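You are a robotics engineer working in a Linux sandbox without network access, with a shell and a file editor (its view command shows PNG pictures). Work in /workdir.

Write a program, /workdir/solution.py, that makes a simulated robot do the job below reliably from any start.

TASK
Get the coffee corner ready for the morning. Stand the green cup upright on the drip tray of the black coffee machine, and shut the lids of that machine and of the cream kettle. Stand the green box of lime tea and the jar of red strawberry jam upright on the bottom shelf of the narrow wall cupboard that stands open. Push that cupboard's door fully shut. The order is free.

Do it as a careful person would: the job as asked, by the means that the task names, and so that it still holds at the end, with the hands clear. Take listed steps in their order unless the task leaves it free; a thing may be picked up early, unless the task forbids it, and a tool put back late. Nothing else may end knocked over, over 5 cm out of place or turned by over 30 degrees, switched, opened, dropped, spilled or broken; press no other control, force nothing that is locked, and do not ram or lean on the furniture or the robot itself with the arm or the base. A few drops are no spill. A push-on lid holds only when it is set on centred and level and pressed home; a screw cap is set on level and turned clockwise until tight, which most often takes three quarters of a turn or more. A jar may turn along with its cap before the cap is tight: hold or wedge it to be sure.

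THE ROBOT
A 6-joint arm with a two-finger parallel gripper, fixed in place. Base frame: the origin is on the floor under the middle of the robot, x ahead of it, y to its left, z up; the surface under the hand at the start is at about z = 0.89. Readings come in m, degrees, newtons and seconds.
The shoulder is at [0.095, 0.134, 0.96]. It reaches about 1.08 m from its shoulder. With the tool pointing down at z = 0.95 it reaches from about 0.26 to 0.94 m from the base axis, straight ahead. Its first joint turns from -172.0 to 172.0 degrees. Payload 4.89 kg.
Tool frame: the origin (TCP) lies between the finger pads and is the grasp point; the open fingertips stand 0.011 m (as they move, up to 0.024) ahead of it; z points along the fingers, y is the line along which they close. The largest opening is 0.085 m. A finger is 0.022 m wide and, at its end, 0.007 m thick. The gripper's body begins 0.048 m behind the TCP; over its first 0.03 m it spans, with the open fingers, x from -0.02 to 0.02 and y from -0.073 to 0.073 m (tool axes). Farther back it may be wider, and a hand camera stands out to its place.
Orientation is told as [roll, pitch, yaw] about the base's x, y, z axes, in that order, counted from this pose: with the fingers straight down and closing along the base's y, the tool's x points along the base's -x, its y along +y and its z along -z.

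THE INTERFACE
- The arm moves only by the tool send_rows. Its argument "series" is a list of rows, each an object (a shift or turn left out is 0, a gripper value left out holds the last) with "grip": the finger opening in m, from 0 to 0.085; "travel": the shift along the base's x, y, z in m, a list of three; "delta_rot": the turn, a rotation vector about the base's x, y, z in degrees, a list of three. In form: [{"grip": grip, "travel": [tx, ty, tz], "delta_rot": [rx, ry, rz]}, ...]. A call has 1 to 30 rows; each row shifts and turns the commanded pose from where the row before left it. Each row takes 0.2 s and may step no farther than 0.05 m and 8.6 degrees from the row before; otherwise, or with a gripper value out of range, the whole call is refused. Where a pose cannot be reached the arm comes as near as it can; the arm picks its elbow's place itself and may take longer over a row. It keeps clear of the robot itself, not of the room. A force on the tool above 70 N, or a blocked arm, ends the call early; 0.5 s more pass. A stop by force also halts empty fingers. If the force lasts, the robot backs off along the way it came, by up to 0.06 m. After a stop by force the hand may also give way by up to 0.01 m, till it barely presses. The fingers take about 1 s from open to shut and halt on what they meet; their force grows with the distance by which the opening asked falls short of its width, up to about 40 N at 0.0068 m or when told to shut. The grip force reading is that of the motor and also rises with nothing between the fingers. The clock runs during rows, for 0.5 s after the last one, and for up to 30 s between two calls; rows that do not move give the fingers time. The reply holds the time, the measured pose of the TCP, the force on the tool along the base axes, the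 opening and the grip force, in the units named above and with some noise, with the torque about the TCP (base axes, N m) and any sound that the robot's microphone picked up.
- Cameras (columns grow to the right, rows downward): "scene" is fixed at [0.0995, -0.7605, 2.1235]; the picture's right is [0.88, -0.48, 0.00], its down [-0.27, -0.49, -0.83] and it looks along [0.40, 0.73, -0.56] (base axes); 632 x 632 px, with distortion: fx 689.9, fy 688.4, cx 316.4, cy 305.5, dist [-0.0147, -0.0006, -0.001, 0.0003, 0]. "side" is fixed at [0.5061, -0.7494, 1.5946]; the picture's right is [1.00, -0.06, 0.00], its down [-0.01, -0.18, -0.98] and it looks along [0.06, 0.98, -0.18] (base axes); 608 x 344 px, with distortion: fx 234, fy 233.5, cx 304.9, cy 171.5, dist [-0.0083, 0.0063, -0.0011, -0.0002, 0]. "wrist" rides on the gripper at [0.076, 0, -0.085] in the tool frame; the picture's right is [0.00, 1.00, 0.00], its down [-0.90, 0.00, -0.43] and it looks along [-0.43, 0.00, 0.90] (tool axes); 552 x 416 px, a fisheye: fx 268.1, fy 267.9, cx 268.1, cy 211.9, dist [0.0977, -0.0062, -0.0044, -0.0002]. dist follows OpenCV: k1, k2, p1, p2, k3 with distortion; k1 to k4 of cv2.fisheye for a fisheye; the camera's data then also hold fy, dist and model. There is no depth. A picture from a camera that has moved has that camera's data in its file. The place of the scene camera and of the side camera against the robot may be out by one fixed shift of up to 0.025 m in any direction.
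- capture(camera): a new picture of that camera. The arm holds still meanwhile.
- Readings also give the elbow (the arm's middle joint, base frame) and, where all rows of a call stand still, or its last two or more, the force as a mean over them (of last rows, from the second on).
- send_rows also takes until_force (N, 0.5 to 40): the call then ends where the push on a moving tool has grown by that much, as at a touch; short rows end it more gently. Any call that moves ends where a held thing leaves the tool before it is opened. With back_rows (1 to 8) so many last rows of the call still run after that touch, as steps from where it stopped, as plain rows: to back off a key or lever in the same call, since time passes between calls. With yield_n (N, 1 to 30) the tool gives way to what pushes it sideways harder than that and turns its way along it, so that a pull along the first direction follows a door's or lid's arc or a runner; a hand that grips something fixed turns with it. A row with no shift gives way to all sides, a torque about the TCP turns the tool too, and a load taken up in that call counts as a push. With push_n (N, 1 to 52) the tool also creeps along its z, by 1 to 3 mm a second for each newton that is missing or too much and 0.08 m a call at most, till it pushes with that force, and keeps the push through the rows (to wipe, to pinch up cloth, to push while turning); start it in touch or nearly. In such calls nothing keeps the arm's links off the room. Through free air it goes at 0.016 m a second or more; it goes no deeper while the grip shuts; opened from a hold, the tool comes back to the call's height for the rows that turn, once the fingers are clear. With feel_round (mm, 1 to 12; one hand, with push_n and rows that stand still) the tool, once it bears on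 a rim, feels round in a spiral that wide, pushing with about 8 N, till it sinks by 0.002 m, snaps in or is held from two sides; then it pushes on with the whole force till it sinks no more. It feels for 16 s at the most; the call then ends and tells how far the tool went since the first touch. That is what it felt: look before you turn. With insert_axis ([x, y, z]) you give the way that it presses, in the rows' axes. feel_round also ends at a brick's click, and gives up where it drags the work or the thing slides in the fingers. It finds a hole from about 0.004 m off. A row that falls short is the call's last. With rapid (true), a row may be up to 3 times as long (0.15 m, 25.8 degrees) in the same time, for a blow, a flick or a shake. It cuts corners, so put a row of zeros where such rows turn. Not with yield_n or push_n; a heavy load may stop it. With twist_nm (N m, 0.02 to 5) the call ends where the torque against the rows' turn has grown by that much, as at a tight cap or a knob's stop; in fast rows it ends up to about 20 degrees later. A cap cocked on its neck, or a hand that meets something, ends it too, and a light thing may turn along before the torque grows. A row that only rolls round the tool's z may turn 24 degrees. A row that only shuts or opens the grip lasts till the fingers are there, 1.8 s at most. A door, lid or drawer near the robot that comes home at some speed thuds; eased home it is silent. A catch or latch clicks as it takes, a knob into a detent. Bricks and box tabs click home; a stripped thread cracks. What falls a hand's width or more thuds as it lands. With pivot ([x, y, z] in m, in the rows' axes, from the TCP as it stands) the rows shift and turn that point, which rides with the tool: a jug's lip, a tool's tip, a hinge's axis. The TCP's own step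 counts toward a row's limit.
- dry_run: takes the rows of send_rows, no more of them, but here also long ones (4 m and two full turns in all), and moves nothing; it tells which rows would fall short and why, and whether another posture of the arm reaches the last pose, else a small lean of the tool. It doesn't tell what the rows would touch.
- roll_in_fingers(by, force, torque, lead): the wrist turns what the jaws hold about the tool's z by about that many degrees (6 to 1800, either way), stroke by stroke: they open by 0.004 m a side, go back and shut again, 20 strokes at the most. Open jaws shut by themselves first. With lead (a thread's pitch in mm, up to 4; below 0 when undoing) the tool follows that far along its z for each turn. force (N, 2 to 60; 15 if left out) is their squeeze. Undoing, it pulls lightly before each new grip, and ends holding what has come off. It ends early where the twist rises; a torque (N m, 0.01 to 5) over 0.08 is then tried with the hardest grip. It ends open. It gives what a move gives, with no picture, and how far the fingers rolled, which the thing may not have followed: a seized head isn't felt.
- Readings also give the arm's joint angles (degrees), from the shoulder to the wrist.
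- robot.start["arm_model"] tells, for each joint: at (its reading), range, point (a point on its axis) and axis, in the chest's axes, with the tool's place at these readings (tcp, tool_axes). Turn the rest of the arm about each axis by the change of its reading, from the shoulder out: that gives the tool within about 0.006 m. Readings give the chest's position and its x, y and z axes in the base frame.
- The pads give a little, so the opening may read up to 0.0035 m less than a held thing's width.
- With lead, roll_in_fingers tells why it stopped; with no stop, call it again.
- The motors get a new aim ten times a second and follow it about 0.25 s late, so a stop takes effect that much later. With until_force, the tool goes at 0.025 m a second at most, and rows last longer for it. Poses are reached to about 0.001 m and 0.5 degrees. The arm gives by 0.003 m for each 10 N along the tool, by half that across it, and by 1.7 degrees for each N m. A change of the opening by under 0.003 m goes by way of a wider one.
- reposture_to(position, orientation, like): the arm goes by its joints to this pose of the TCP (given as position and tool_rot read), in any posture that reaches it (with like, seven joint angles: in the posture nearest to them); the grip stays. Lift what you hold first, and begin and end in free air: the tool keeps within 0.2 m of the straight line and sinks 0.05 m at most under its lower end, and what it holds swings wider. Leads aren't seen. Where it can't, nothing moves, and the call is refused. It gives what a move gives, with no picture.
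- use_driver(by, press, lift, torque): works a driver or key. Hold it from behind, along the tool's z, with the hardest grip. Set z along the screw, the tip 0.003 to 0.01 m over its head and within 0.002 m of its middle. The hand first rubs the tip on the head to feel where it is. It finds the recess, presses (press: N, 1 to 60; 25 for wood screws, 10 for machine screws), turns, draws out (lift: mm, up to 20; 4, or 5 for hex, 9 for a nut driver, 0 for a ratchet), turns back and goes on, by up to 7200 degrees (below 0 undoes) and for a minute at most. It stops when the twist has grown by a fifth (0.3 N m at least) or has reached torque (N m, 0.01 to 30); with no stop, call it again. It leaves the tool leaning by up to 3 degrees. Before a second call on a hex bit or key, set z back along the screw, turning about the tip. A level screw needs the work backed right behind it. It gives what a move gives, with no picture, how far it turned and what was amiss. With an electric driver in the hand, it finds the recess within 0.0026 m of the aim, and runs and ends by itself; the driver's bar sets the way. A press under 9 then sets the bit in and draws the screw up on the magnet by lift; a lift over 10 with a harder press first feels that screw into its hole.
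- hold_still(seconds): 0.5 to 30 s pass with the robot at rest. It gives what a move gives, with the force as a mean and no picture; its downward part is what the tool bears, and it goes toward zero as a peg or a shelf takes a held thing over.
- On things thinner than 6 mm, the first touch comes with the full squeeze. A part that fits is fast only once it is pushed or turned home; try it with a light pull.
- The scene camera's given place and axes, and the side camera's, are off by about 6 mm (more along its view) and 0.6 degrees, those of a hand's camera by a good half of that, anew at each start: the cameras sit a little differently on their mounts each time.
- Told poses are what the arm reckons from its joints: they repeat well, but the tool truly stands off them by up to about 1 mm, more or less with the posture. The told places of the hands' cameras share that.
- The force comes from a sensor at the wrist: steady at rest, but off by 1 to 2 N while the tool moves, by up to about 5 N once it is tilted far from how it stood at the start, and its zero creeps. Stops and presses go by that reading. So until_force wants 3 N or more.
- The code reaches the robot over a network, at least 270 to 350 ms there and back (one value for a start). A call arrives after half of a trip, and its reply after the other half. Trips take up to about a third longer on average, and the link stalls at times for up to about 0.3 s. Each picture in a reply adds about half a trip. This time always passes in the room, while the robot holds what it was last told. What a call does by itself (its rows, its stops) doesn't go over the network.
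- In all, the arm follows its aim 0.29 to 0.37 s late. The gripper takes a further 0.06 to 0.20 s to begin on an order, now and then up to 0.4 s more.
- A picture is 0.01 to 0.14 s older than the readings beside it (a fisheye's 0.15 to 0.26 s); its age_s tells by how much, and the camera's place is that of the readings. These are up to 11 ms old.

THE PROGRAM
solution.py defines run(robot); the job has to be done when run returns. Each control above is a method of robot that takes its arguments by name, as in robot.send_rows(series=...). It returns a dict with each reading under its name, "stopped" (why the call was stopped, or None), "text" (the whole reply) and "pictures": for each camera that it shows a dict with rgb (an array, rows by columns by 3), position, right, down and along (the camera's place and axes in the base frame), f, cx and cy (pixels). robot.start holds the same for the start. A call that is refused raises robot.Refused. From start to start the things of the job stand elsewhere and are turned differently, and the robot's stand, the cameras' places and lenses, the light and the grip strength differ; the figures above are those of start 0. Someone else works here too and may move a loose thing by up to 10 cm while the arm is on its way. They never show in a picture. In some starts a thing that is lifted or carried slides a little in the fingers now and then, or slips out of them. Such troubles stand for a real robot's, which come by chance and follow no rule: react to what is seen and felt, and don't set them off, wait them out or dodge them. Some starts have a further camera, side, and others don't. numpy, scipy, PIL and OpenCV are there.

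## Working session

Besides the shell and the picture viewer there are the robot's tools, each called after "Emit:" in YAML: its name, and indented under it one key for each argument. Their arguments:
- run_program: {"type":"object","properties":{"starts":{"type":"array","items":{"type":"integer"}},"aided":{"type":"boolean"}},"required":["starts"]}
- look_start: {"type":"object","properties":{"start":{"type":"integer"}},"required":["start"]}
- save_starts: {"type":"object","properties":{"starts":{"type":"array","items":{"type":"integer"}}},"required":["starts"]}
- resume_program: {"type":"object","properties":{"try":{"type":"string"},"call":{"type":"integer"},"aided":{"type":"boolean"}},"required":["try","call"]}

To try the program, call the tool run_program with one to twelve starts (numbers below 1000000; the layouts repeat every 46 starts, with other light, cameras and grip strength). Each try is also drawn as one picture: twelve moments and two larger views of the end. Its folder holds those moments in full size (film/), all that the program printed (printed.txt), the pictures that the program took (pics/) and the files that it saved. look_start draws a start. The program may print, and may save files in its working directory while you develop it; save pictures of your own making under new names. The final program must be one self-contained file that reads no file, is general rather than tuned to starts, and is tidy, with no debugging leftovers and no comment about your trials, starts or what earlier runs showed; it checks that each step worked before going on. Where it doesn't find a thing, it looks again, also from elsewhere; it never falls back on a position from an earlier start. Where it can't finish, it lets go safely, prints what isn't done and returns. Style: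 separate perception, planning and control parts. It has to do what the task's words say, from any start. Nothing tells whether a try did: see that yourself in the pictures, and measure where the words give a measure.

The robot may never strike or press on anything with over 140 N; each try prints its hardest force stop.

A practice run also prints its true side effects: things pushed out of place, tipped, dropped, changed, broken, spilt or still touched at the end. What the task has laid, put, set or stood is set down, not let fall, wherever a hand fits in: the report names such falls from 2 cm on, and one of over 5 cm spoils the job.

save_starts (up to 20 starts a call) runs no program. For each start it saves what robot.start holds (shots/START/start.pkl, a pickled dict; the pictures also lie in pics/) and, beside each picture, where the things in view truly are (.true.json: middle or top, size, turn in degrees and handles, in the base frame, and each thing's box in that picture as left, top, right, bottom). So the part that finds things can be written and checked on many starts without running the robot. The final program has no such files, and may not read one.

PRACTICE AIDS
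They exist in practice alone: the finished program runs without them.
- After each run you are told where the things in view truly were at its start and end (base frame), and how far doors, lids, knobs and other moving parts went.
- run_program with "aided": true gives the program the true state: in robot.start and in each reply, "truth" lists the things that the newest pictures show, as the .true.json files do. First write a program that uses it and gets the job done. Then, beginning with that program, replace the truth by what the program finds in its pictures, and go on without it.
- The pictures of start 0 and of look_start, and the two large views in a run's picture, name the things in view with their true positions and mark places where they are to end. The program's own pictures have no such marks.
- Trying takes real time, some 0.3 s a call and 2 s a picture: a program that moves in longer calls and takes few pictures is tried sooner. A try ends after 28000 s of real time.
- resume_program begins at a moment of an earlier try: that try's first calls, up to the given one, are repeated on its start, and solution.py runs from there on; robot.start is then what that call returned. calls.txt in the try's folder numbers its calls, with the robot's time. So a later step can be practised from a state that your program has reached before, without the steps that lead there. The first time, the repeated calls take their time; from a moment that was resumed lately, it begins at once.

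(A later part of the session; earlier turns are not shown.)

```bash
cd /workdir; wc -l src/*.py dev/*.py; cat src/a_head.py src/b_shapes.py
```

```text
   147 src/a_head.py
   173 src/b_shapes.py
   101 src/c1_view.py
   152 src/c2_fit.py
    72 src/c3_models.py
   130 src/c4_locate.py
   400 src/d_plan.py
    80 src/e_control.py
  1255 dev/_all.py
    64 dev/aided1.py
    68 dev/aided2.py
    85 dev/cam0.py
    58 dev/common.py
    27 dev/ex1.py
    20 dev/kf.py
    34 dev/kin0.py
    15 dev/m1.py
    23 dev/m2.py
    14 dev/mont.py
    21 dev/probe1.py
   821 dev/solution_aided1.py
    33 dev/spy.py
    17 dev/summ.py
    11 dev/t_a.py
    14 dev/t_app.py
    15 dev/t_door.py
    15 dev/t_flap.py
    14 dev/t_held.py
    11 dev/t_kit.py
    12 dev/t_looks.py
    10 dev/t_mount.py
     9 dev/t_mount0.py
     7 dev/t_over.py
    36 dev/t_plan.py
    20 dev/t_probe.py
    13 dev/t_things.py
    17 dev/t_wide.py
    47 dev/tune.py
  4061 total
"""Gets the coffee corner ready: cup on the drip tray, both lids shut, tea and jam
on the cupboard's bottom shelf, cupboard door shut.

Parts, in order: geometry, shapes, perception, planning, control, the job.
Lengths are in metres and angles in degrees, in the base frame unless a frame is named.
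"""
import itertools
from dataclasses import dataclass, field, replace

import cv2
import numpy as np
from scipy.optimize import least_squares
from scipy.spatial.transform import Rotation


class Failed(Exception):
    """A step could not be done; the message tells why."""


# ======================================================================================
# Geometry
# ======================================================================================

X, Y, Z = np.eye(3)


def turn(axis, degrees):
    return Rotation.from_rotvec(np.radians(degrees) * np.asarray(axis, float)).as_matrix()


def wrap(degrees, period=360.0):
    return (degrees + period / 2) % period - period / 2


def norm(v):
    return np.linalg.norm(v, axis=-1)


def unit(v):
    return v / (norm(v)[..., None] + 1e-12)


def dot(a, b):
    return np.sum(a * b, axis=-1)


def grid(*values):
    """All combinations of the given values, one to a row."""
    return np.array(list(itertools.product(*values)), float)


class Frame:
    """A rigid placement. Calling it takes points from this frame to its parent."""

    def __init__(self, origin=(0, 0, 0), axes=np.eye(3)):
        self.origin, self.axes = np.array(origin, float), np.array(axes, float)

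    @staticmethod
    def level(x, y, z, yaw):
        return Frame((x, y, z), turn(Z, yaw))

    def __call__(self, points):
        return np.asarray(points, float) @ self.axes.T + self.origin

    def __matmul__(self, other):
        return Frame(self(other.origin), self.axes @ other.axes)

    def local(self, points):
        return (np.asarray(points, float) - self.origin) @ self.axes

    def inverse(self):
        return Frame(-self.origin @ self.axes, self.axes.T)

    @property
    def yaw(self):
        return np.degrees(np.arctan2(self.axes[1, 0], self.axes[0, 0]))

    @property
    def tilt(self):
        return np.degrees(np.arccos(np.clip(self.axes[2, 2], -1, 1)))


@dataclass
class Solid:
    """A block whose upright edges are rounded; rounded all the way it is a cylinder."""
    frame: Frame
    half: np.ndarray
    rounding: float = 0.0

    def placed(self, frame):
        return Solid(frame @ self.frame, self.half, self.rounding)

    def distance(self, points):
        q = np.abs(self.frame.local(points)) - self.half
        x, y, z = q[..., 0] + self.rounding, q[..., 1] + self.rounding, q[..., 2]
        return self._corner(self._corner(x, y) - self.rounding, z)

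    @staticmethod
    def _corner(a, b):
        return np.where((a > 0) & (b > 0), np.sqrt(a * a + b * b), np.maximum(a, b))


def block(xs, ys, zs, rounding=0.0):
    spans = np.array([xs, ys, zs], float)
    return Solid(Frame(spans.mean(1)), np.ptp(spans, axis=1) / 2, rounding)


def post(x, y, radius, zs):
    return block((x - radius, x + radius), (y - radius, y + radius), zs, radius)


def placed(solids, frame):
    return [solid.placed(frame) for solid in solids]


def ring(radius, z, count, x=0.0, y=0.0):
    a = np.linspace(0, 2 * np.pi, count, endpoint=False)
    return np.c_[x + radius * np.cos(a), y + radius * np.sin(a), np.full(count, z)]


# A pose of the tool is (x, y, z, heading, pitch): the fingers point along the heading, dip
# below the horizontal by the pitch, and always close along a level line.

def tool_axes(poses):
    heading, pitch = np.radians(poses[..., 3]), np.radians(poses[..., 4])
    ahead = np.stack([np.cos(heading), np.sin(heading), 0 * heading], -1)
    cos, sin = np.cos(pitch)[..., None], np.sin(pitch)[..., None]
    return np.stack([-sin * ahead - cos * Z, np.cross(Z, ahead), cos * ahead - sin * Z], -1)


def tool_frame(pose):
    return Frame(pose[:3], tool_axes(pose))


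def pose_with(tool_point, at, heading, pitch):
    """The pose that brings a point given in the tool frame to a place."""
    pose = np.r_[at, heading, pitch].astype(float)
    pose[:3] -= tool_axes(pose) @ tool_point
    return pose


def shifted(pose, back=0.0, up=0.0, away=0.0):
    """The pose drawn back along the fingers, raised, and drawn away on the level."""
    axes = tool_axes(pose)
    return pose + np.r_[-back * axes[:, 2] + up * Z - away * np.cross(axes[:, 1], Z), 0, 0]


# ======================================================================================
# Shapes of the hand, the furniture, the appliances and the loose things
# ======================================================================================

OPEN = 0.085
HAND_CAMERA = np.array([0.076, 0, -0.085])


def finger_advance(opening):
    """How far the fingertips move ahead as the jaws close to this opening."""
    return 0.013 * (1 - (min(opening, OPEN) / OPEN) ** 2.3)


def hand_spheres(opening):
    """Rows of (x, y, z, radius) in the tool frame that cover the hand; the first eight are the fingers."""
    y, z = opening / 2, finger_advance(opening)
    paired = [(0, y + 0.004, z + 0.002, 0.011), (0, y + 0.005, z - 0.01, 0.011), (0, y + 0.006, z - 0.023, 0.012),
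              (0, y + 0.018, z - 0.042, 0.016), (0, y / 2 + 0.037, -0.064, 0.016), (0, y / 4 + 0.045, -0.086, 0.016),
              (0, 0.026, -0.076, 0.021), (-0.04, 0.008, -0.089, 0.017), (-0.04, 0.008, -0.11, 0.017)]
    single = [(0, 0, -0.068, 0.023), (0.081, 0, -0.098, 0.02), (0.052, 0, -0.113, 0.012)]
    single += [(0, 0, depth, 0.041) for depth in np.linspace(-0.115, -0.26, 6)]
    return np.array([(x, s * y, z, r) for x, y, z, r in paired for s in (-1, 1)] + single)


def hand_clouds(opening):
    """Clouds of points in the tool frame whose hulls cover what the hand camera sees of the hand."""
    y, z = opening / 2, finger_advance(opening)
    finger = grid((-0.011, 0.011), (y, y + 0.01), (z - 0.03, z + 0.011))
    link = [(0, -0.08), (y - 0.008, z - 0.04), (y + 0.01, z - 0.027), (y + 0.031, z - 0.034), (y / 2 + 0.052, -0.08)]
    palm = [(0, -0.08), (0, -0.049), (0.017, -0.049), (0.04, -0.08)]
    clouds = [finger] + [np.insert(flat, 0, 0.0135, axis=1) for flat in (link, palm)]
    return [cloud * (1, side, 1) for cloud in clouds for side in (-1, 1)]


COUNTER_Z, TRAY_Z, SHELF_Z = 0.89, 0.912, 1.497

# Kitchen frame: origin on the floor under the cupboard door's hinge, x to the right along
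# the wall, y into the wall.
FURNITURE = [
    block((-3, 3), (-0.30, 0.5), (0, COUNTER_Z)),               # counter
    block((-3, 3), (-0.34, 0.5), (0, 0.86)),                    # its fronts, handles and knobs
    block((-3, 3), (0.315, 1), (0, 3)),                         # wall
    block((-2, -0.60), (-0.23, 0.3), (0.8, 0.90)),              # draining board
    block((0.035, 0.65), (-0.25, 0.28), (0.8, 0.935)),          # hob
    block((-0.40, 0), (0.02, 0.4), (1.48, SHELF_Z)),            # bottom shelf
    block((-0.40, 0), (0.04, 0.4), (1.703, 2.2)),               # upper shelf with its jars
    block((-0.40, 0), (0.23, 0.4), (1.48, 1.72)),               # packets at the back
    block((-0.40, -0.382), (0.02, 0.4), (1.48, 2.2)),           # cupboard's left side
    block((-0.014, 0.003), (0.02, 0.4), (1.48, 2.2)),           # cupboard's right side
    block((-3, -0.399), (0, 0.4), (1.475, 2.2)),                # neighbouring cupboards
    block((-0.45, -0.42), (-0.04, 0), (1.50, 1.66)),            # their nearest handle
    block((0, 0.65), (-0.16, 0.4), (1.66, 2.2)),                # cooker hood
    block((-1.5, 1.0), (-2, -0.85), (0, 1.0)),                  # table and chairs
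]
WORKTOP = (-0.66, 0.08), (-0.30, 0.12)                          # where loose things may be
SHELF = (-0.36, -0.04), (0.05, 0.13)
BACK_STRIP = (-0.55, 0.0), (-0.05, 0.2)                         # where appliances may be
UNSURVEYED = [                                                  # kept clear of until it has been looked at
    block(*WORKTOP, (0.8, 1.02)),
    block((-0.6, 0.03), (-0.03, 0.3), (0.8, 1.19)),
    block((-0.6, 0.03), (0.06, 0.3), (0.8, 1.37)),
    block((-0.03, 0.04), (-0.4, 0), (1.48, 2.2)),
]

# Brewer frame: origin under the middle of the drip tray, y toward the machine's back.
BREWER = [
    block((-0.077, 0.077), (-0.066, 0.25), (0.8, TRAY_Z), 0.06),    # foot
    block((-0.055, 0.055), (0.06, 0.25), (0.8, 1.12), 0.025),       # column and tank
    block((-0.058, 0.058), (-0.016, 0.138), (1.07, 1.172), 0.05),   # head with its buttons
    block((-0.045, 0.045), (0.01, 0.12), (1.05, 1.1), 0.04),        # underside of the head
    post(0, 0.003, 0.011, (1.035, 1.1)),                            # spout
]

# Kettle frame: origin under the middle of the body, y away from the handle.
KETTLE = [
    post(0, 0, 0.09, (0.8, 0.925)),                             # base
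    post(0, 0, 0.08, (0.8, 1.0)),                               # body
    post(0, 0, 0.069, (0.8, 1.105)),
    block((-0.014, 0.014), (-0.137, 0), (0.93, 1.10)),          # handle
    post(-0.085, -0.054, 0.022, (0.8, 0.945)),                  # switch
]


@dataclass(eq=False)
class Flap:
    """A hinged part. In its own frame x runs from the hinge to the free edge, y out of its
    outer face and z along the hinge; it opens by turning about z."""
    name: str
    owner: str
    hinge: Frame
    solids: list
    widest: float

    def frame(self, owner_frame, angle):
        return owner_frame @ self.hinge @ Frame.level(0, 0, 0, angle)


BREWER_LID = Flap("coffee machine's lid", "brewer", Frame((0, 0.132, 1.175), np.c_[-Y, Z, -X]),
                  [block((0, 0.148), (0, 0.031), (-0.06, 0.06)),
                   block((0.14, 0.173), (0.004, 0.016), (-0.018, 0.018))], 80)
KETTLE_LID = Flap("kettle's lid", "kettle", Frame((0, -0.059, 1.105), np.c_[Y, Z, X]),
                  [block((0, 0.104), (-0.012, 0.012), (-0.057, 0.057)),
                   block((0.062, 0.087), (0, 0.027), (-0.012, 0.012))], 82)
DOOR = Flap("cupboard door", "kitchen", Frame.level(0, 0, 1.481, 180),
            [block((0, 0.396), (-0.019, 0), (0, 0.7)),
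             block((0.358, 0.374), (0, 0.038), (0.025, 0.175))], 95)
FLAPS = (BREWER_LID, KETTLE_LID, DOOR)


@dataclass(eq=False)
class Kind:
    """A loose thing. Its frame's origin is the middle of its foot."""
    name: str
    body: Solid
    handle: list = field(default_factory=list)

    @property
    def height(self):
        return 2 * self.body.half[2]

    @property
    def round(self):
        return self.body.rounding > 0

    @property
    def solids(self):
        return [self.body] + self.handle

    @property
    def hull(self):
        """Points spread over the outside."""
        parts = [solid.frame(grid(*[(-1, 0, 1)] * 3) * solid.half) for solid in self.solids if not solid.rounding]
        if self.round:
            parts += [ring(self.body.rounding, z, 12) for z in (0, self.height / 2, self.height)]
        return np.vstack(parts)


CUP = Kind("cup", post(0, 0, 0.035, (0, 0.078)), [block((0.035, 0.074), (-0.006, 0.006), (0.016, 0.072))])
JAR = Kind("jam jar", post(0, 0, 0.035, (0, 0.094)))
BOX = Kind("tea box", block((-0.04, 0.04), (-0.03, 0.03), (0, 0.12)))
KINDS = (BOX, JAR, CUP)


@dataclass
class Scene:
    """What is known of the room: frames of the fixtures and things, angles of the flaps."""
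    kitchen: Frame
    brewer: Frame = None
    kettle: Frame = None
    angles: dict = field(default_factory=dict)
    things: dict = field(default_factory=dict)

    def flap_frame(self, flap, angle=None):
        return flap.frame(getattr(self, flap.owner), self.angles[flap] if angle is None else angle)

    def with_thing(self, kind, frame):
        return replace(self, things={**self.things, kind: frame})

    def solids(self, without=None):
        solids = placed(FURNITURE, self.kitchen)
        if self.brewer and self.kettle:
            solids += placed(BREWER, self.brewer) + placed(KETTLE, self.kettle)
        else:
            solids += placed(UNSURVEYED, self.kitchen)
        for flap in self.angles:
            if flap is not without:
                solids += placed(flap.solids, self.flap_frame(flap))
        for kind, frame in self.things.items():
            if kind is not without:
                solids += placed(kind.solids, frame)
        return solids
```

```bash
cd /workdir; cat src/c1_view.py src/c2_fit.py
```

```text
# ======================================================================================
# Perception
# ======================================================================================

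def ramp(values, low, high):
    return np.clip((values - low) / (high - low), 0, 1)


def blurred(image, sigma):
    return cv2.GaussianBlur(image, (0, 0), sigma)


class Colours:
    """A picture's pixels against the grey of the room; each method rates them from 0 to 1."""

    def __init__(self, rgb):
        pixels = rgb[::4, ::4].reshape(-1, 3)
        low, high = pixels.min(1), pixels.max(1)
        pale = pixels[(low >= np.median(low) * 0.7) & (high < 1.3 * low)]
        self.logs = np.log((rgb + 4) / (np.median(pale if len(pale) else pixels, 0) + 4))
        red, green, blue = np.moveaxis(self.logs, -1, 0)
        self.green, self.warm, self.light = 2 * green - red - blue, red - blue, np.exp(self.logs.max(-1))

    def deep_green(self):
        return ramp(self.green - 2 * self.warm, 0.38, 0.68) * ramp(self.green, 0.1, 0.25)

    def pale_green(self):
        return (ramp(self.green, 0.1, 0.22) * ramp(self.green - self.warm, 0, 0.12)
                * ramp(self.green - 4 * self.warm, 0.65, 0.45) * ramp(blurred(self.deep_green(), 4), 0.3, 0.12))

    def jam(self):
        return ramp(self.warm - self.green, 0.1, 0.36) * ramp(self.light, 0.08, 0.2)

    def black(self):
        return ramp(self.light, 0.6, 0.3)

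    def cream(self):
        return ramp(self.warm + self.green, 0.08, 0.2) * ramp(self.warm, 0.4, 0.3) * ramp(self.light, 0.5, 0.8)

    def wood(self):
        return ramp(self.warm, 0.17, 0.3) * ramp(np.abs(self.green), 0.2, 0.1)


class View:
    """A picture with its camera. The pixels of `hidden` clouds of points don't count."""

    def __init__(self, picture, hidden=(), correction=Frame()):
        axes = Rotation.from_matrix(np.c_[picture["right"], picture["down"], picture["along"]]).as_matrix()
        self.frame = Frame(picture["position"], axes) @ correction
        self.focal = np.array([picture["f"], picture.get("fy", picture["f"])])
        self.centre = np.array([picture["cx"], picture["cy"]])
        self.fisheye = picture.get("model") == "fisheye"
        self.radial = np.r_[1, picture.get("dist", ())[:4 if self.fisheye else 2]][::-1]
        self.colours = Colours(blurred(np.asarray(picture["rgb"], np.float32), 0.8))
        rows, columns = np.indices(self.colours.light.shape)
        in_lens = np.hypot(columns - self.centre[0], rows - self.centre[1]) < (1.2 if self.fisheye else 9) * self.focal[0]
        self.mask = in_lens.astype(np.float32)
        for cloud in hidden:
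            cv2.fillConvexPoly(self.mask, cv2.convexHull(self.project(cloud).astype(np.int32)), 0)
        self.mask = cv2.erode(self.mask, np.ones((7, 7)))
        self._tones, self._borders = {}, {}

    def project(self, points):
        local = self.frame.local(points)
        radius = norm(local[..., :2]) + 1e-9
        angle = np.minimum(np.arctan2(radius, local[..., 2]), 1.25)
        spread = angle if self.fisheye else np.tan(angle)
        return local[..., :2] * (spread * np.polyval(self.radial, spread ** 2) / radius)[..., None] * self.focal + self.centre

    @staticmethod
    def sample(image, pixels):
        """The image's values at a table of pixels; zero outside it."""
        return cv2.remap(image, pixels.astype(np.float32), None, cv2.INTER_LINEAR)

    def tone(self, tone):
        if tone not in self._tones:
            self._tones[tone] = tone(self.colours)
        return self._tones[tone]

    def borders(self, tone, blur):
        """Without a tone: edges, as vectors at twice their normal's angle. With a tone: its
        gradient. Both are spread by the blur and are about 1 long on a clear border."""
        if (tone, blur) not in self._borders:
            if tone is None:
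                down, right = np.gradient(np.exp(0.5 * self.colours.logs), axis=(0, 1))
                field_ = np.dstack([dot(right, right) - dot(down, down), 2 * dot(right, down)])
                field_ /= (cv2.dilate(norm(field_), np.ones((5, 5))) + 0.025 ** 2)[..., None]
            else:
                field_ = np.dstack(np.gradient(self.tone(tone))[::-1]) * 2.5
            self._borders[tone, blur] = blurred(field_ * self.mask[..., None], blur) * float(np.hypot(blur, 1))
        return self._borders[tone, blur]

    def shows(self, points, solids=()):
        """Which points lie in the picture and behind none of the solids."""
        shown = self.sample(self.mask, self.project(points)[None])[0] > 0.9
        sight = points[:, None] + np.geomspace(0.02, 0.8, 28)[:, None] * (self.frame.origin - points[:, None])
        for solid in solids:
            shown &= solid.distance(sight).min(1) > -0.003
        return shown


# ---- Fitting outlines to pictures ----------------------------------------------------

@dataclass
class Part:
    """A convex cloud of points, seen by its silhouette, or else a line through its points.
    The tone lies inside the silhouette, or to the right of the line."""
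    points: np.ndarray
    tone: object = None
    cloud: bool = True

    def trace(self, eye, spacing):
        """Points on the outline as seen from the eye, and its direction at them."""
        corners = self.points
        if self.cloud:
            rays = unit(corners - eye)
            ahead = unit(rays.mean(0))
            right = unit(np.cross(ahead, (0.3, 0.5, 0.8)))
            flat = rays @ np.c_[right, np.cross(ahead, right)] / np.maximum(rays @ ahead, 0.05)[:, None]
            rim = cv2.convexHull(flat.astype(np.float32) * 1000, returnPoints=False)[:, 0]
            corners = corners[np.r_[rim, rim[0]]]
        lengths = np.r_[0, np.cumsum(norm(np.diff(corners, axis=0)))]
        marks = np.arange(spacing / 2, lengths[-1], spacing)
        sides = np.searchsorted(lengths, marks) - 1
        directions = unit(np.diff(corners, axis=0))[sides]
        return corners[sides] + (marks - lengths[sides])[:, None] * directions, directions


def line(*points, tone=None):
    return Part(np.array(points, float), tone, cloud=False)


def turned(profile, tone=None, ys=(0,)):
    """A round part from pairs of radius and height; with two places along y it is oblong."""
    return Part(np.vstack([ring(radius, z, 36, y=y) for radius, z in profile for y in ys]), tone)


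@dataclass
class Match:
    frame: Frame
    score: float        # how well the outline lies on borders, from about 0 to 1
    shown: float        # the share of the outline that the best view shows

    @property
    def merit(self):
        return self.score * self.shown ** 0.7


def offset_frames(frame, offsets, pivot):
    """Origins and axes of the frame after rows of (shift, rotation vector) in the pivot's axes."""
    turns = Rotation.from_rotvec(offsets[:, 3:] @ pivot.axes.T, degrees=True).as_matrix()
    return pivot(offsets[:, :3]) + turns @ (frame.origin - pivot.origin), turns @ frame.axes


def square(width, step, axes=np.eye(3)):
    """Shifts that cover a level square."""
    return grid(*[np.arange(step - width, width, 2 * step) / 2] * 2, [0]) @ axes.T


@dataclass
class Marks:
    """Points of an outline to be looked for in a view, and its direction at them."""
    view: View
    tone: object
    points: np.ndarray
    directions: np.ndarray

    def on_border(self, origins, axes, tolerance):
        """For each placement, how well each point lies on a border that runs its way."""
        view, turned_axes = self.view, axes.swapaxes(1, 2)
        points = origins[:, None] + self.points @ turned_axes
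        pixels = view.project(points)
        x, y = np.moveaxis(unit(view.project(points + 1e-4 * self.directions @ turned_axes) - pixels), -1, 0)
        reach = tolerance * view.focal[0] / np.median(norm(points[len(points) // 2] - view.frame.origin))
        blur = 2.0 ** np.clip(np.round(np.log2(reach + 0.1)), 0, 3)
        edges = dot(view.sample(view.borders(None, blur), pixels), np.stack([y * y - x * x, -2 * x * y], -1))
        edges = np.clip(edges, -0.5, 1)
        if self.tone is None:
            return edges
        return 0.4 * edges + 0.6 * dot(view.sample(view.borders(self.tone, blur), pixels), np.stack([-y, x], -1))


@dataclass
class Outline:
    """What a thing looks like, and the means to find its frame in views. The skin is a cloud of
    points on its flanks; those that face the camera must show its tone."""
    parts: list
    spacing: float
    skin: Part = None

    def _scorer(self, views, frame, solids=None):
        """A function that scores placements near the frame, and the share of the outline that counts:
        with solids, only what they leave in sight."""
        marks, flanks, shown = [], [], 0.0
        for view in views:
            eye = frame.local(view.frame.origin)
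            traces = [part.trace(eye, self.spacing) for part in self.parts]
            points, directions = map(np.vstack, zip(*traces))
            tones = np.repeat([part.tone for part in self.parts], [len(trace[0]) for trace in traces])
            keep = np.ones(len(points), bool) if solids is None else view.shows(frame(points), solids)
            shown = max(shown, keep.mean())
            for tone in dict.fromkeys(tones[keep]):
                marks.append(Marks(view, tone, points[keep & (tones == tone)], directions[keep & (tones == tone)]))
            if self.skin:
                flanks.append((view, self.skin.points[unit(self.skin.points[:, :2]) @ unit(eye[:2]) > 0.7]))

        def scores(origins, axes, tolerance):
            total = sum((group.on_border(origins, axes, tolerance).sum(1) for group in marks), np.zeros(len(origins)))
            for view, points in flanks:
                pixels = view.project(origins[:, None] + points @ axes.swapaxes(1, 2))
                total *= 0.2 + 0.8 * ramp(view.sample(view.tone(self.skin.tone), pixels).mean(1), 0.05, 0.4)
            return total / max(sum(len(group.points) for group in marks), 1)

        return scores, shown

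    def rate(self, views, frame, solids=(), tolerance=0.001):
        scores, shown = self._scorer(views, frame, solids)
        return Match(frame, scores(frame.origin[None], frame.axes[None], tolerance)[0], shown)

    def fit(self, views, frame, spread, solids=(), pivot=None):
        """The best frame near a given one. Random offsets, at first with the given spread of
        shifts and turns in the pivot's axes, are narrowed down on those that score best."""
        random, freedoms = np.random.default_rng(0), np.count_nonzero(spread)
        corners = np.vstack([part.points[::5] for part in self.parts])
        pivot = pivot or Frame(frame(corners.mean(0)))
        mean, scatter, best = np.zeros(6), np.diag(spread), frame
        for step in range(6 + 2 * freedoms):
            if step % 3 == 0:
                scores, _ = self._scorer(views, best, solids)
            offsets = mean + random.standard_normal((30 + 25 * freedoms, len(scatter))) @ scatter
            origins, axes = offset_frames(frame, offsets, pivot)
            tolerance = 0.5 * norm((origins[:, None] + corners @ axes.swapaxes(1, 2)).std(0)).mean()
            chosen = offsets[np.argsort(-scores(origins, axes, tolerance))[:len(offsets) // 6]]
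            scatter, mean = (chosen - (mean + chosen.mean(0)) / 2) / np.sqrt(0.8 * len(chosen)), chosen.mean(0)
            best = Frame(*[value[0] for value in offset_frames(frame, mean[None], pivot)])
        return self.rate(views, best, solids)

    def search(self, views, frames, shifts, turn_spread, solids=(), count=4):
        """The best few matches, best first, among the frames moved by each of a grid of level shifts."""
        step = norm(shifts[1] - shifts[0])
        size = norm(np.vstack([part.points for part in self.parts]).std(0))
        rated, found = [], []
        for frame in frames:
            scores = self._scorer(views, frame)[0](frame.origin + shifts, frame.axes[None], step / 2)
            rated.append((scores.max(), Frame(frame.origin + shifts[np.argmax(scores)], frame.axes)))
        for _, frame in sorted(rated, key=lambda pair: -pair[0]):
            apart = [norm(frame.origin - other.origin) + size * norm(frame.axes - other.axes).max() for other in found]
            if len(found) < count and min(apart, default=1) > 2 * step:
                found.append(frame)
        spread = (0.6 * step, 0.6 * step, 0, 0, 0, turn_spread)
        return sorted((self.fit(views, frame, spread, solids) for frame in found), key=lambda match: -match.score)
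```

```bash
cd /workdir; cat src/c3_models.py src/c4_locate.py
```

```text
# ---- What things look like -----------------------------------------------------------

def mirrored(*points):
    """An edge of the black hand, given in millimetres, and its mirror image in y."""
    points = np.array(points) / 1000
    return [line(*points, tone=Colours.black), line(*points[::-1] * (1, -1, 1), tone=Colours.black)]


def lid_outline(profile, middles, length):
    """A black lid in its flap frame, cut off at the given distance from the hinge."""
    return Outline([Part(np.minimum(turned(profile, ys=middles).points[:, [1, 2, 0]], length), Colours.black)], 0.006)


def skin(radius, top, tone):
    return turned([(radius, z) for z in np.linspace(0.012, top, 5)], tone)


OPEN_HAND = Outline(
    mirrored((13.5, -70, -62.3), (13.5, -72.7, -39.6), (13.5, -71.8, -36.7), (13.5, -69.3, -34.6), (13.5, -65.7, -34.2))
    + mirrored((7, -65.4, -31.2), (7, -60.6, -29.3))
    + mirrored((7.5, -55.9, -20.7), (7.5, -55.9, 1.2))
    + mirrored((8, -41.7, 10.1), (-8, -41.8, 9.4), (-11, -43, 6.4), (-11, -43, -23.5))
    + mirrored((19.5, -30, -47.5), (19.5, -21, -58))
    + mirrored((14.5, -13.9, -49.5), (14.5, -7.8, -49.7)), 0.002)

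KITCHEN_OUTLINE = Outline([
    line((-1.1, -0.3, 0.882), (0.5, -0.3, 0.882)),                                  # counter's edge
    *[line((x, -0.29, COUNTER_Z), (x, 0.1, COUNTER_Z)) for x in (-0.401, -0.391)],  # its joint
    line((-0.9, -0.23, 0.895), (-0.6, -0.23, 0.895), (-0.6, 0.29, 0.895)),          # draining board
    line((-0.9, -0.182, 0.895), (-0.6, -0.182, 0.895)),
    *[Part(grid((-half, half), (-half, half), [0]) + (0.141, y, 0.905))             # pan supports of the hob
      for y in (-0.105, 0.143) for half in (0.098, 0.106)],
    line((-0.398, 0.02, 1.48), (0, 0.02, 1.48)),                                    # cupboard's front
    line((-0.382, 0.02, 2), (-0.382, 0.02, SHELF_Z), (-0.014, 0.02, SHELF_Z)),
    *[line((-0.38, 0.04, z), (-0.014, 0.04, z)) for z in (1.703, 1.72)],
    line((-0.4, 0, 2), (-0.4, 0, 1.481), (-0.8, 0, 1.481), tone=Colours.wood),      # neighbouring door
], 0.02)

OUTLINES = {
    "brewer": Outline([
        turned([(0.074, 0.89), (0.076, 0.907)], Colours.black, (0.015, 0.165)),     # foot
        turned([(0.0525, 0.911)]),                                                  # drip tray
        turned([(0.054, 1.0755), (0.0595, 1.157)], Colours.black, (0.0455, 0.071)),  # head
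        *[Part(ring(0.0095, -0.0065, 16, x, 1.1255)[:, [0, 2, 1]]) for x in (-0.0265, 0.0265)],  # buttons
    ], 0.008),
    "kettle": Outline([
        turned([(0.086, 0.89), (0.089, 0.916)], Colours.black),                     # base
        turned([(0.078, 0.9225), (0.0595, 1.0945)], Colours.cream),                 # body
        turned([(0.0105, 0.968), (0.0105, 1.076)], Colours.black, (-0.122,)),       # handle
    ], 0.008),
    BREWER_LID: lid_outline([(0.0585, -0.002), (0.0535, 0.0235), (0.0345, 0.0355)], (0.056, 0.0865), 0.145),
    KETTLE_LID: lid_outline([(0.0585, 0), (0.03, 0.005)], (0.059,), 0.102),
    DOOR: Outline([
        Part(grid((0, 0.395), (-0.018, 0), (0, 0.71)), Colours.wood),
        Part(grid((0, 0.395), (-0.018, 0), [0])),                                   # underside
        Part(grid((0.077, 0.328), [-0.002], (0.066, 0.64))),                        # panel
    ], 0.015),
    BOX: Outline([
        Part(grid((-0.039, 0.039), (-0.0297, 0.0297), (-0.001, 0.119)), Colours.deep_green),
        Part(grid((-0.039, 0.039), (-0.0297, 0.0297), [0.119])),                    # top
    ], 0.004, skin(0.028, 0.115, Colours.deep_green)),
    JAR: Outline([
        turned([(0.031, 0), (0.0352, 0.008), (0.0352, 0.071), (0.031, 0.08)]),      # glass
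        turned([(0.0285, 0.0055), (0.0315, 0.011), (0.0315, 0.067)], Colours.jam),
        turned([(0.032, 0.081), (0.032, 0.0925)], Colours.black),                   # lid
        turned([(0.032, 0.081)]),                                                   # its lower rim
    ], 0.004, skin(0.03, 0.062, Colours.jam)),
    CUP: Outline([
        turned([(0.031, 0), (0.034, 0.004), (0.035, 0.078)], Colours.pale_green),
        turned([(0.034, 0.078)]),                                                   # mouth
    ], 0.003, skin(0.034, 0.07, Colours.pale_green)),
}


# ---- Finding the fixtures ------------------------------------------------------------

def level_frames(base, xs, ys, yaws):
    return [base @ Frame.level(x, y, 0, yaw) for x, y, yaw in grid(xs, ys, yaws)]


def cell_middles(area, cell):
    return [np.arange(low + cell / 2, high + cell / 3, cell) for low, high in area]


def sure_frame(match, least_score, name):
    if match.score < least_score:
        raise Failed(f"the {name} was not found")
    return match.frame


def find_kitchen_roughly(views):
    frames = [Frame.level(0, 0, 0, yaw) @ Frame((0.55, 0.6, 0)) for yaw in range(-100, 50, 3)]
    return [match.frame for match in KITCHEN_OUTLINE.search(views, frames, square(0.5, 0.03), 2, count=5)]


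def find_kitchen(views, guesses):
    """The kitchen's frame, within a few centimetres and degrees of one of the guesses."""
    frames = [frame for guess in guesses for frame in level_frames(guess, [0], [0], np.linspace(-3.6, 3.6, 7))]
    return sure_frame(KITCHEN_OUTLINE.search(views, frames, square(0.12, 0.007), 0.6)[0], 0.25, "kitchen")


def find_appliance(kitchen, name, views):
    frames = level_frames(kitchen, *cell_middles(BACK_STRIP, 0.14), range(-40, 41, 20))
    return sure_frame(OUTLINES[name].search(views, frames, square(0.14, 0.014, kitchen.axes), 8)[0], 0.2, name)


def find_angle(scene, flap, views):
    angles = np.arange(0, flap.widest + 1)
    matches = [OUTLINES[flap].rate(views, scene.flap_frame(flap, angle), tolerance=0.002) for angle in angles]
    best = np.argmax([match.score for match in matches])
    sure_frame(matches[best], 0.15, flap.name)
    return angles[best]


def find_fixtures(kitchen, views):
    kitchen = find_kitchen(views, [kitchen])
    scene = Scene(kitchen, find_appliance(kitchen, "brewer", views), find_appliance(kitchen, "kettle", views))
    return replace(scene, angles={flap: find_angle(scene, flap, views) for flap in FLAPS})


# ---- Finding the loose things --------------------------------------------------------

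CELL = 0.08
LEAST_MERIT = {BOX: 0.33, JAR: 0.24, CUP: 0.25}


def resting_places(scene):
    """Middles of the cells that cover the worktop, the bottom shelf and the drip tray."""
    cells = [grid(*cell_middles(area, CELL), [z]) for area, z in ((WORKTOP, COUNTER_Z), (SHELF, SHELF_Z))]
    return np.vstack([scene.kitchen(np.vstack(cells)), scene.brewer((0, 0, TRAY_Z))])


def standing_postures(kind):
    return level_frames(Frame(), [0], [0], [0] if kind.round else range(0, 180, 15))


def lying_postures(kind):
    """Frames of the thing on its side, with its middle over the origin."""
    rolls = [(0, kind.body.half[0])] + [(90, kind.body.half[1])] * (not kind.round)
    return [Frame.level(0, 0, z, yaw) @ Frame((-kind.height / 2, 0, 0), turn(Y, 90) @ turn(Z, roll))
            for roll, z in rolls for yaw in range(0, 360 if kind.round else 180, 15)]


def best_match(scene, kind, view, places, postures):
    """The best match in these postures round these places that shows well and lies in nothing else."""
    solids = scene.solids(without=kind)
    frames = [Frame(place) @ posture for place in places for posture in postures]
    shifts = square(CELL, 0.008, scene.kitchen.axes)
    matches = OUTLINES[kind].search([view], frames, shifts, 6 if len(postures) > 1 else 0, solids)
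    matches = [match for match in matches if match.shown > 0.55
               and min(solid.distance(match.frame(kind.body.frame.origin)) for solid in solids) > 0.022]
    return max(matches, key=lambda match: match.merit, default=Match(None, 0, 0))


def with_handle(view, frame, last):
    """The cup's frame turned so that its handle is where green shows beside the body, or else behind it."""
    body = cv2.convexHull(view.project(frame(OUTLINES[CUP].parts[0].points * (1.1, 1.1, 1))).astype(np.int32))
    evidence = cv2.fillConvexPoly((view.colours.pale_green() - 0.3) * view.mask, body, 0)
    bow = np.radians(np.linspace(-100, 100, 24))
    bow = np.c_[0.046 + 0.023 * np.cos(bow), 0 * bow, 0.044 + 0.023 * np.sin(bow)]
    frames = level_frames(frame, [0], [0], range(0, 360, 4))
    ratings = view.sample(blurred(evidence, 1.5), view.project([option(bow) for option in frames])).mean(1)
    if last:
        ratings += [0.03 * option.axes[:, 0] @ last.axes[:, 0] for option in frames]
    return frames[np.argmax(ratings)]


def nearest_twin(frame, last):
    """Of the box's frames that have the same outline, the one most like its last."""
    twins = [frame] + [frame @ Frame(BOX.height * Z, turn(X, 180))] * int(frame.tilt > 45)
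    twins += [twin @ Frame.level(0, 0, 0, 180) for twin in twins]
    return min(twins, key=lambda twin: norm(twin.origin - last.origin) - 0.001 * twin.axes[:, 0] @ last.axes[:, 0])


def find_thing(scene, kind, view, reach=np.inf):
    """The frame of a thing that rests within reach of its last known place, or None."""
    last, places = scene.things.get(kind), resting_places(scene)
    if last:
        places = np.vstack([places[norm(places - last.origin) < reach], last.origin])
    inside = grid(*[np.linspace(-CELL, CELL, 7) / 2] * 2, (0.02, 0.05))
    places = places[view.sample(view.tone(OUTLINES[kind].skin.tone), view.project(places[:, None] + inside)).mean(1) > 0.02]
    match = best_match(scene, kind, view, places, standing_postures(kind))
    DBG[:] = [match.merit]
    if match.merit < 1.6 * LEAST_MERIT[kind]:
        lying = best_match(scene, kind, view, places, lying_postures(kind))
        DBG.append(lying.merit)
        match = lying if lying.merit > 1.25 * max(match.merit, LEAST_MERIT[kind]) else match
    DBG.append(match)
    if match.merit < LEAST_MERIT[kind]:
        return None
    if kind is CUP:
        return with_handle(view, match.frame, last)
    return nearest_twin(match.frame, last) if kind is BOX and last else match.frame
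DBG=[]

def find_held(kind, view, tool, hold):
    """The held thing's frame in the tool frame: between the pads it can only slide and swing."""
    starts = [Frame(-slide * hold.axes[:, 2]) @ hold for slide in (0, 0.013, 0.026)]
    matches = [OUTLINES[kind].fit([view], tool @ start, (0.005, 0.001, 0.005, 0, 4, 0), pivot=tool) for start in starts]
    return max(matches, key=lambda match: match.score)
```

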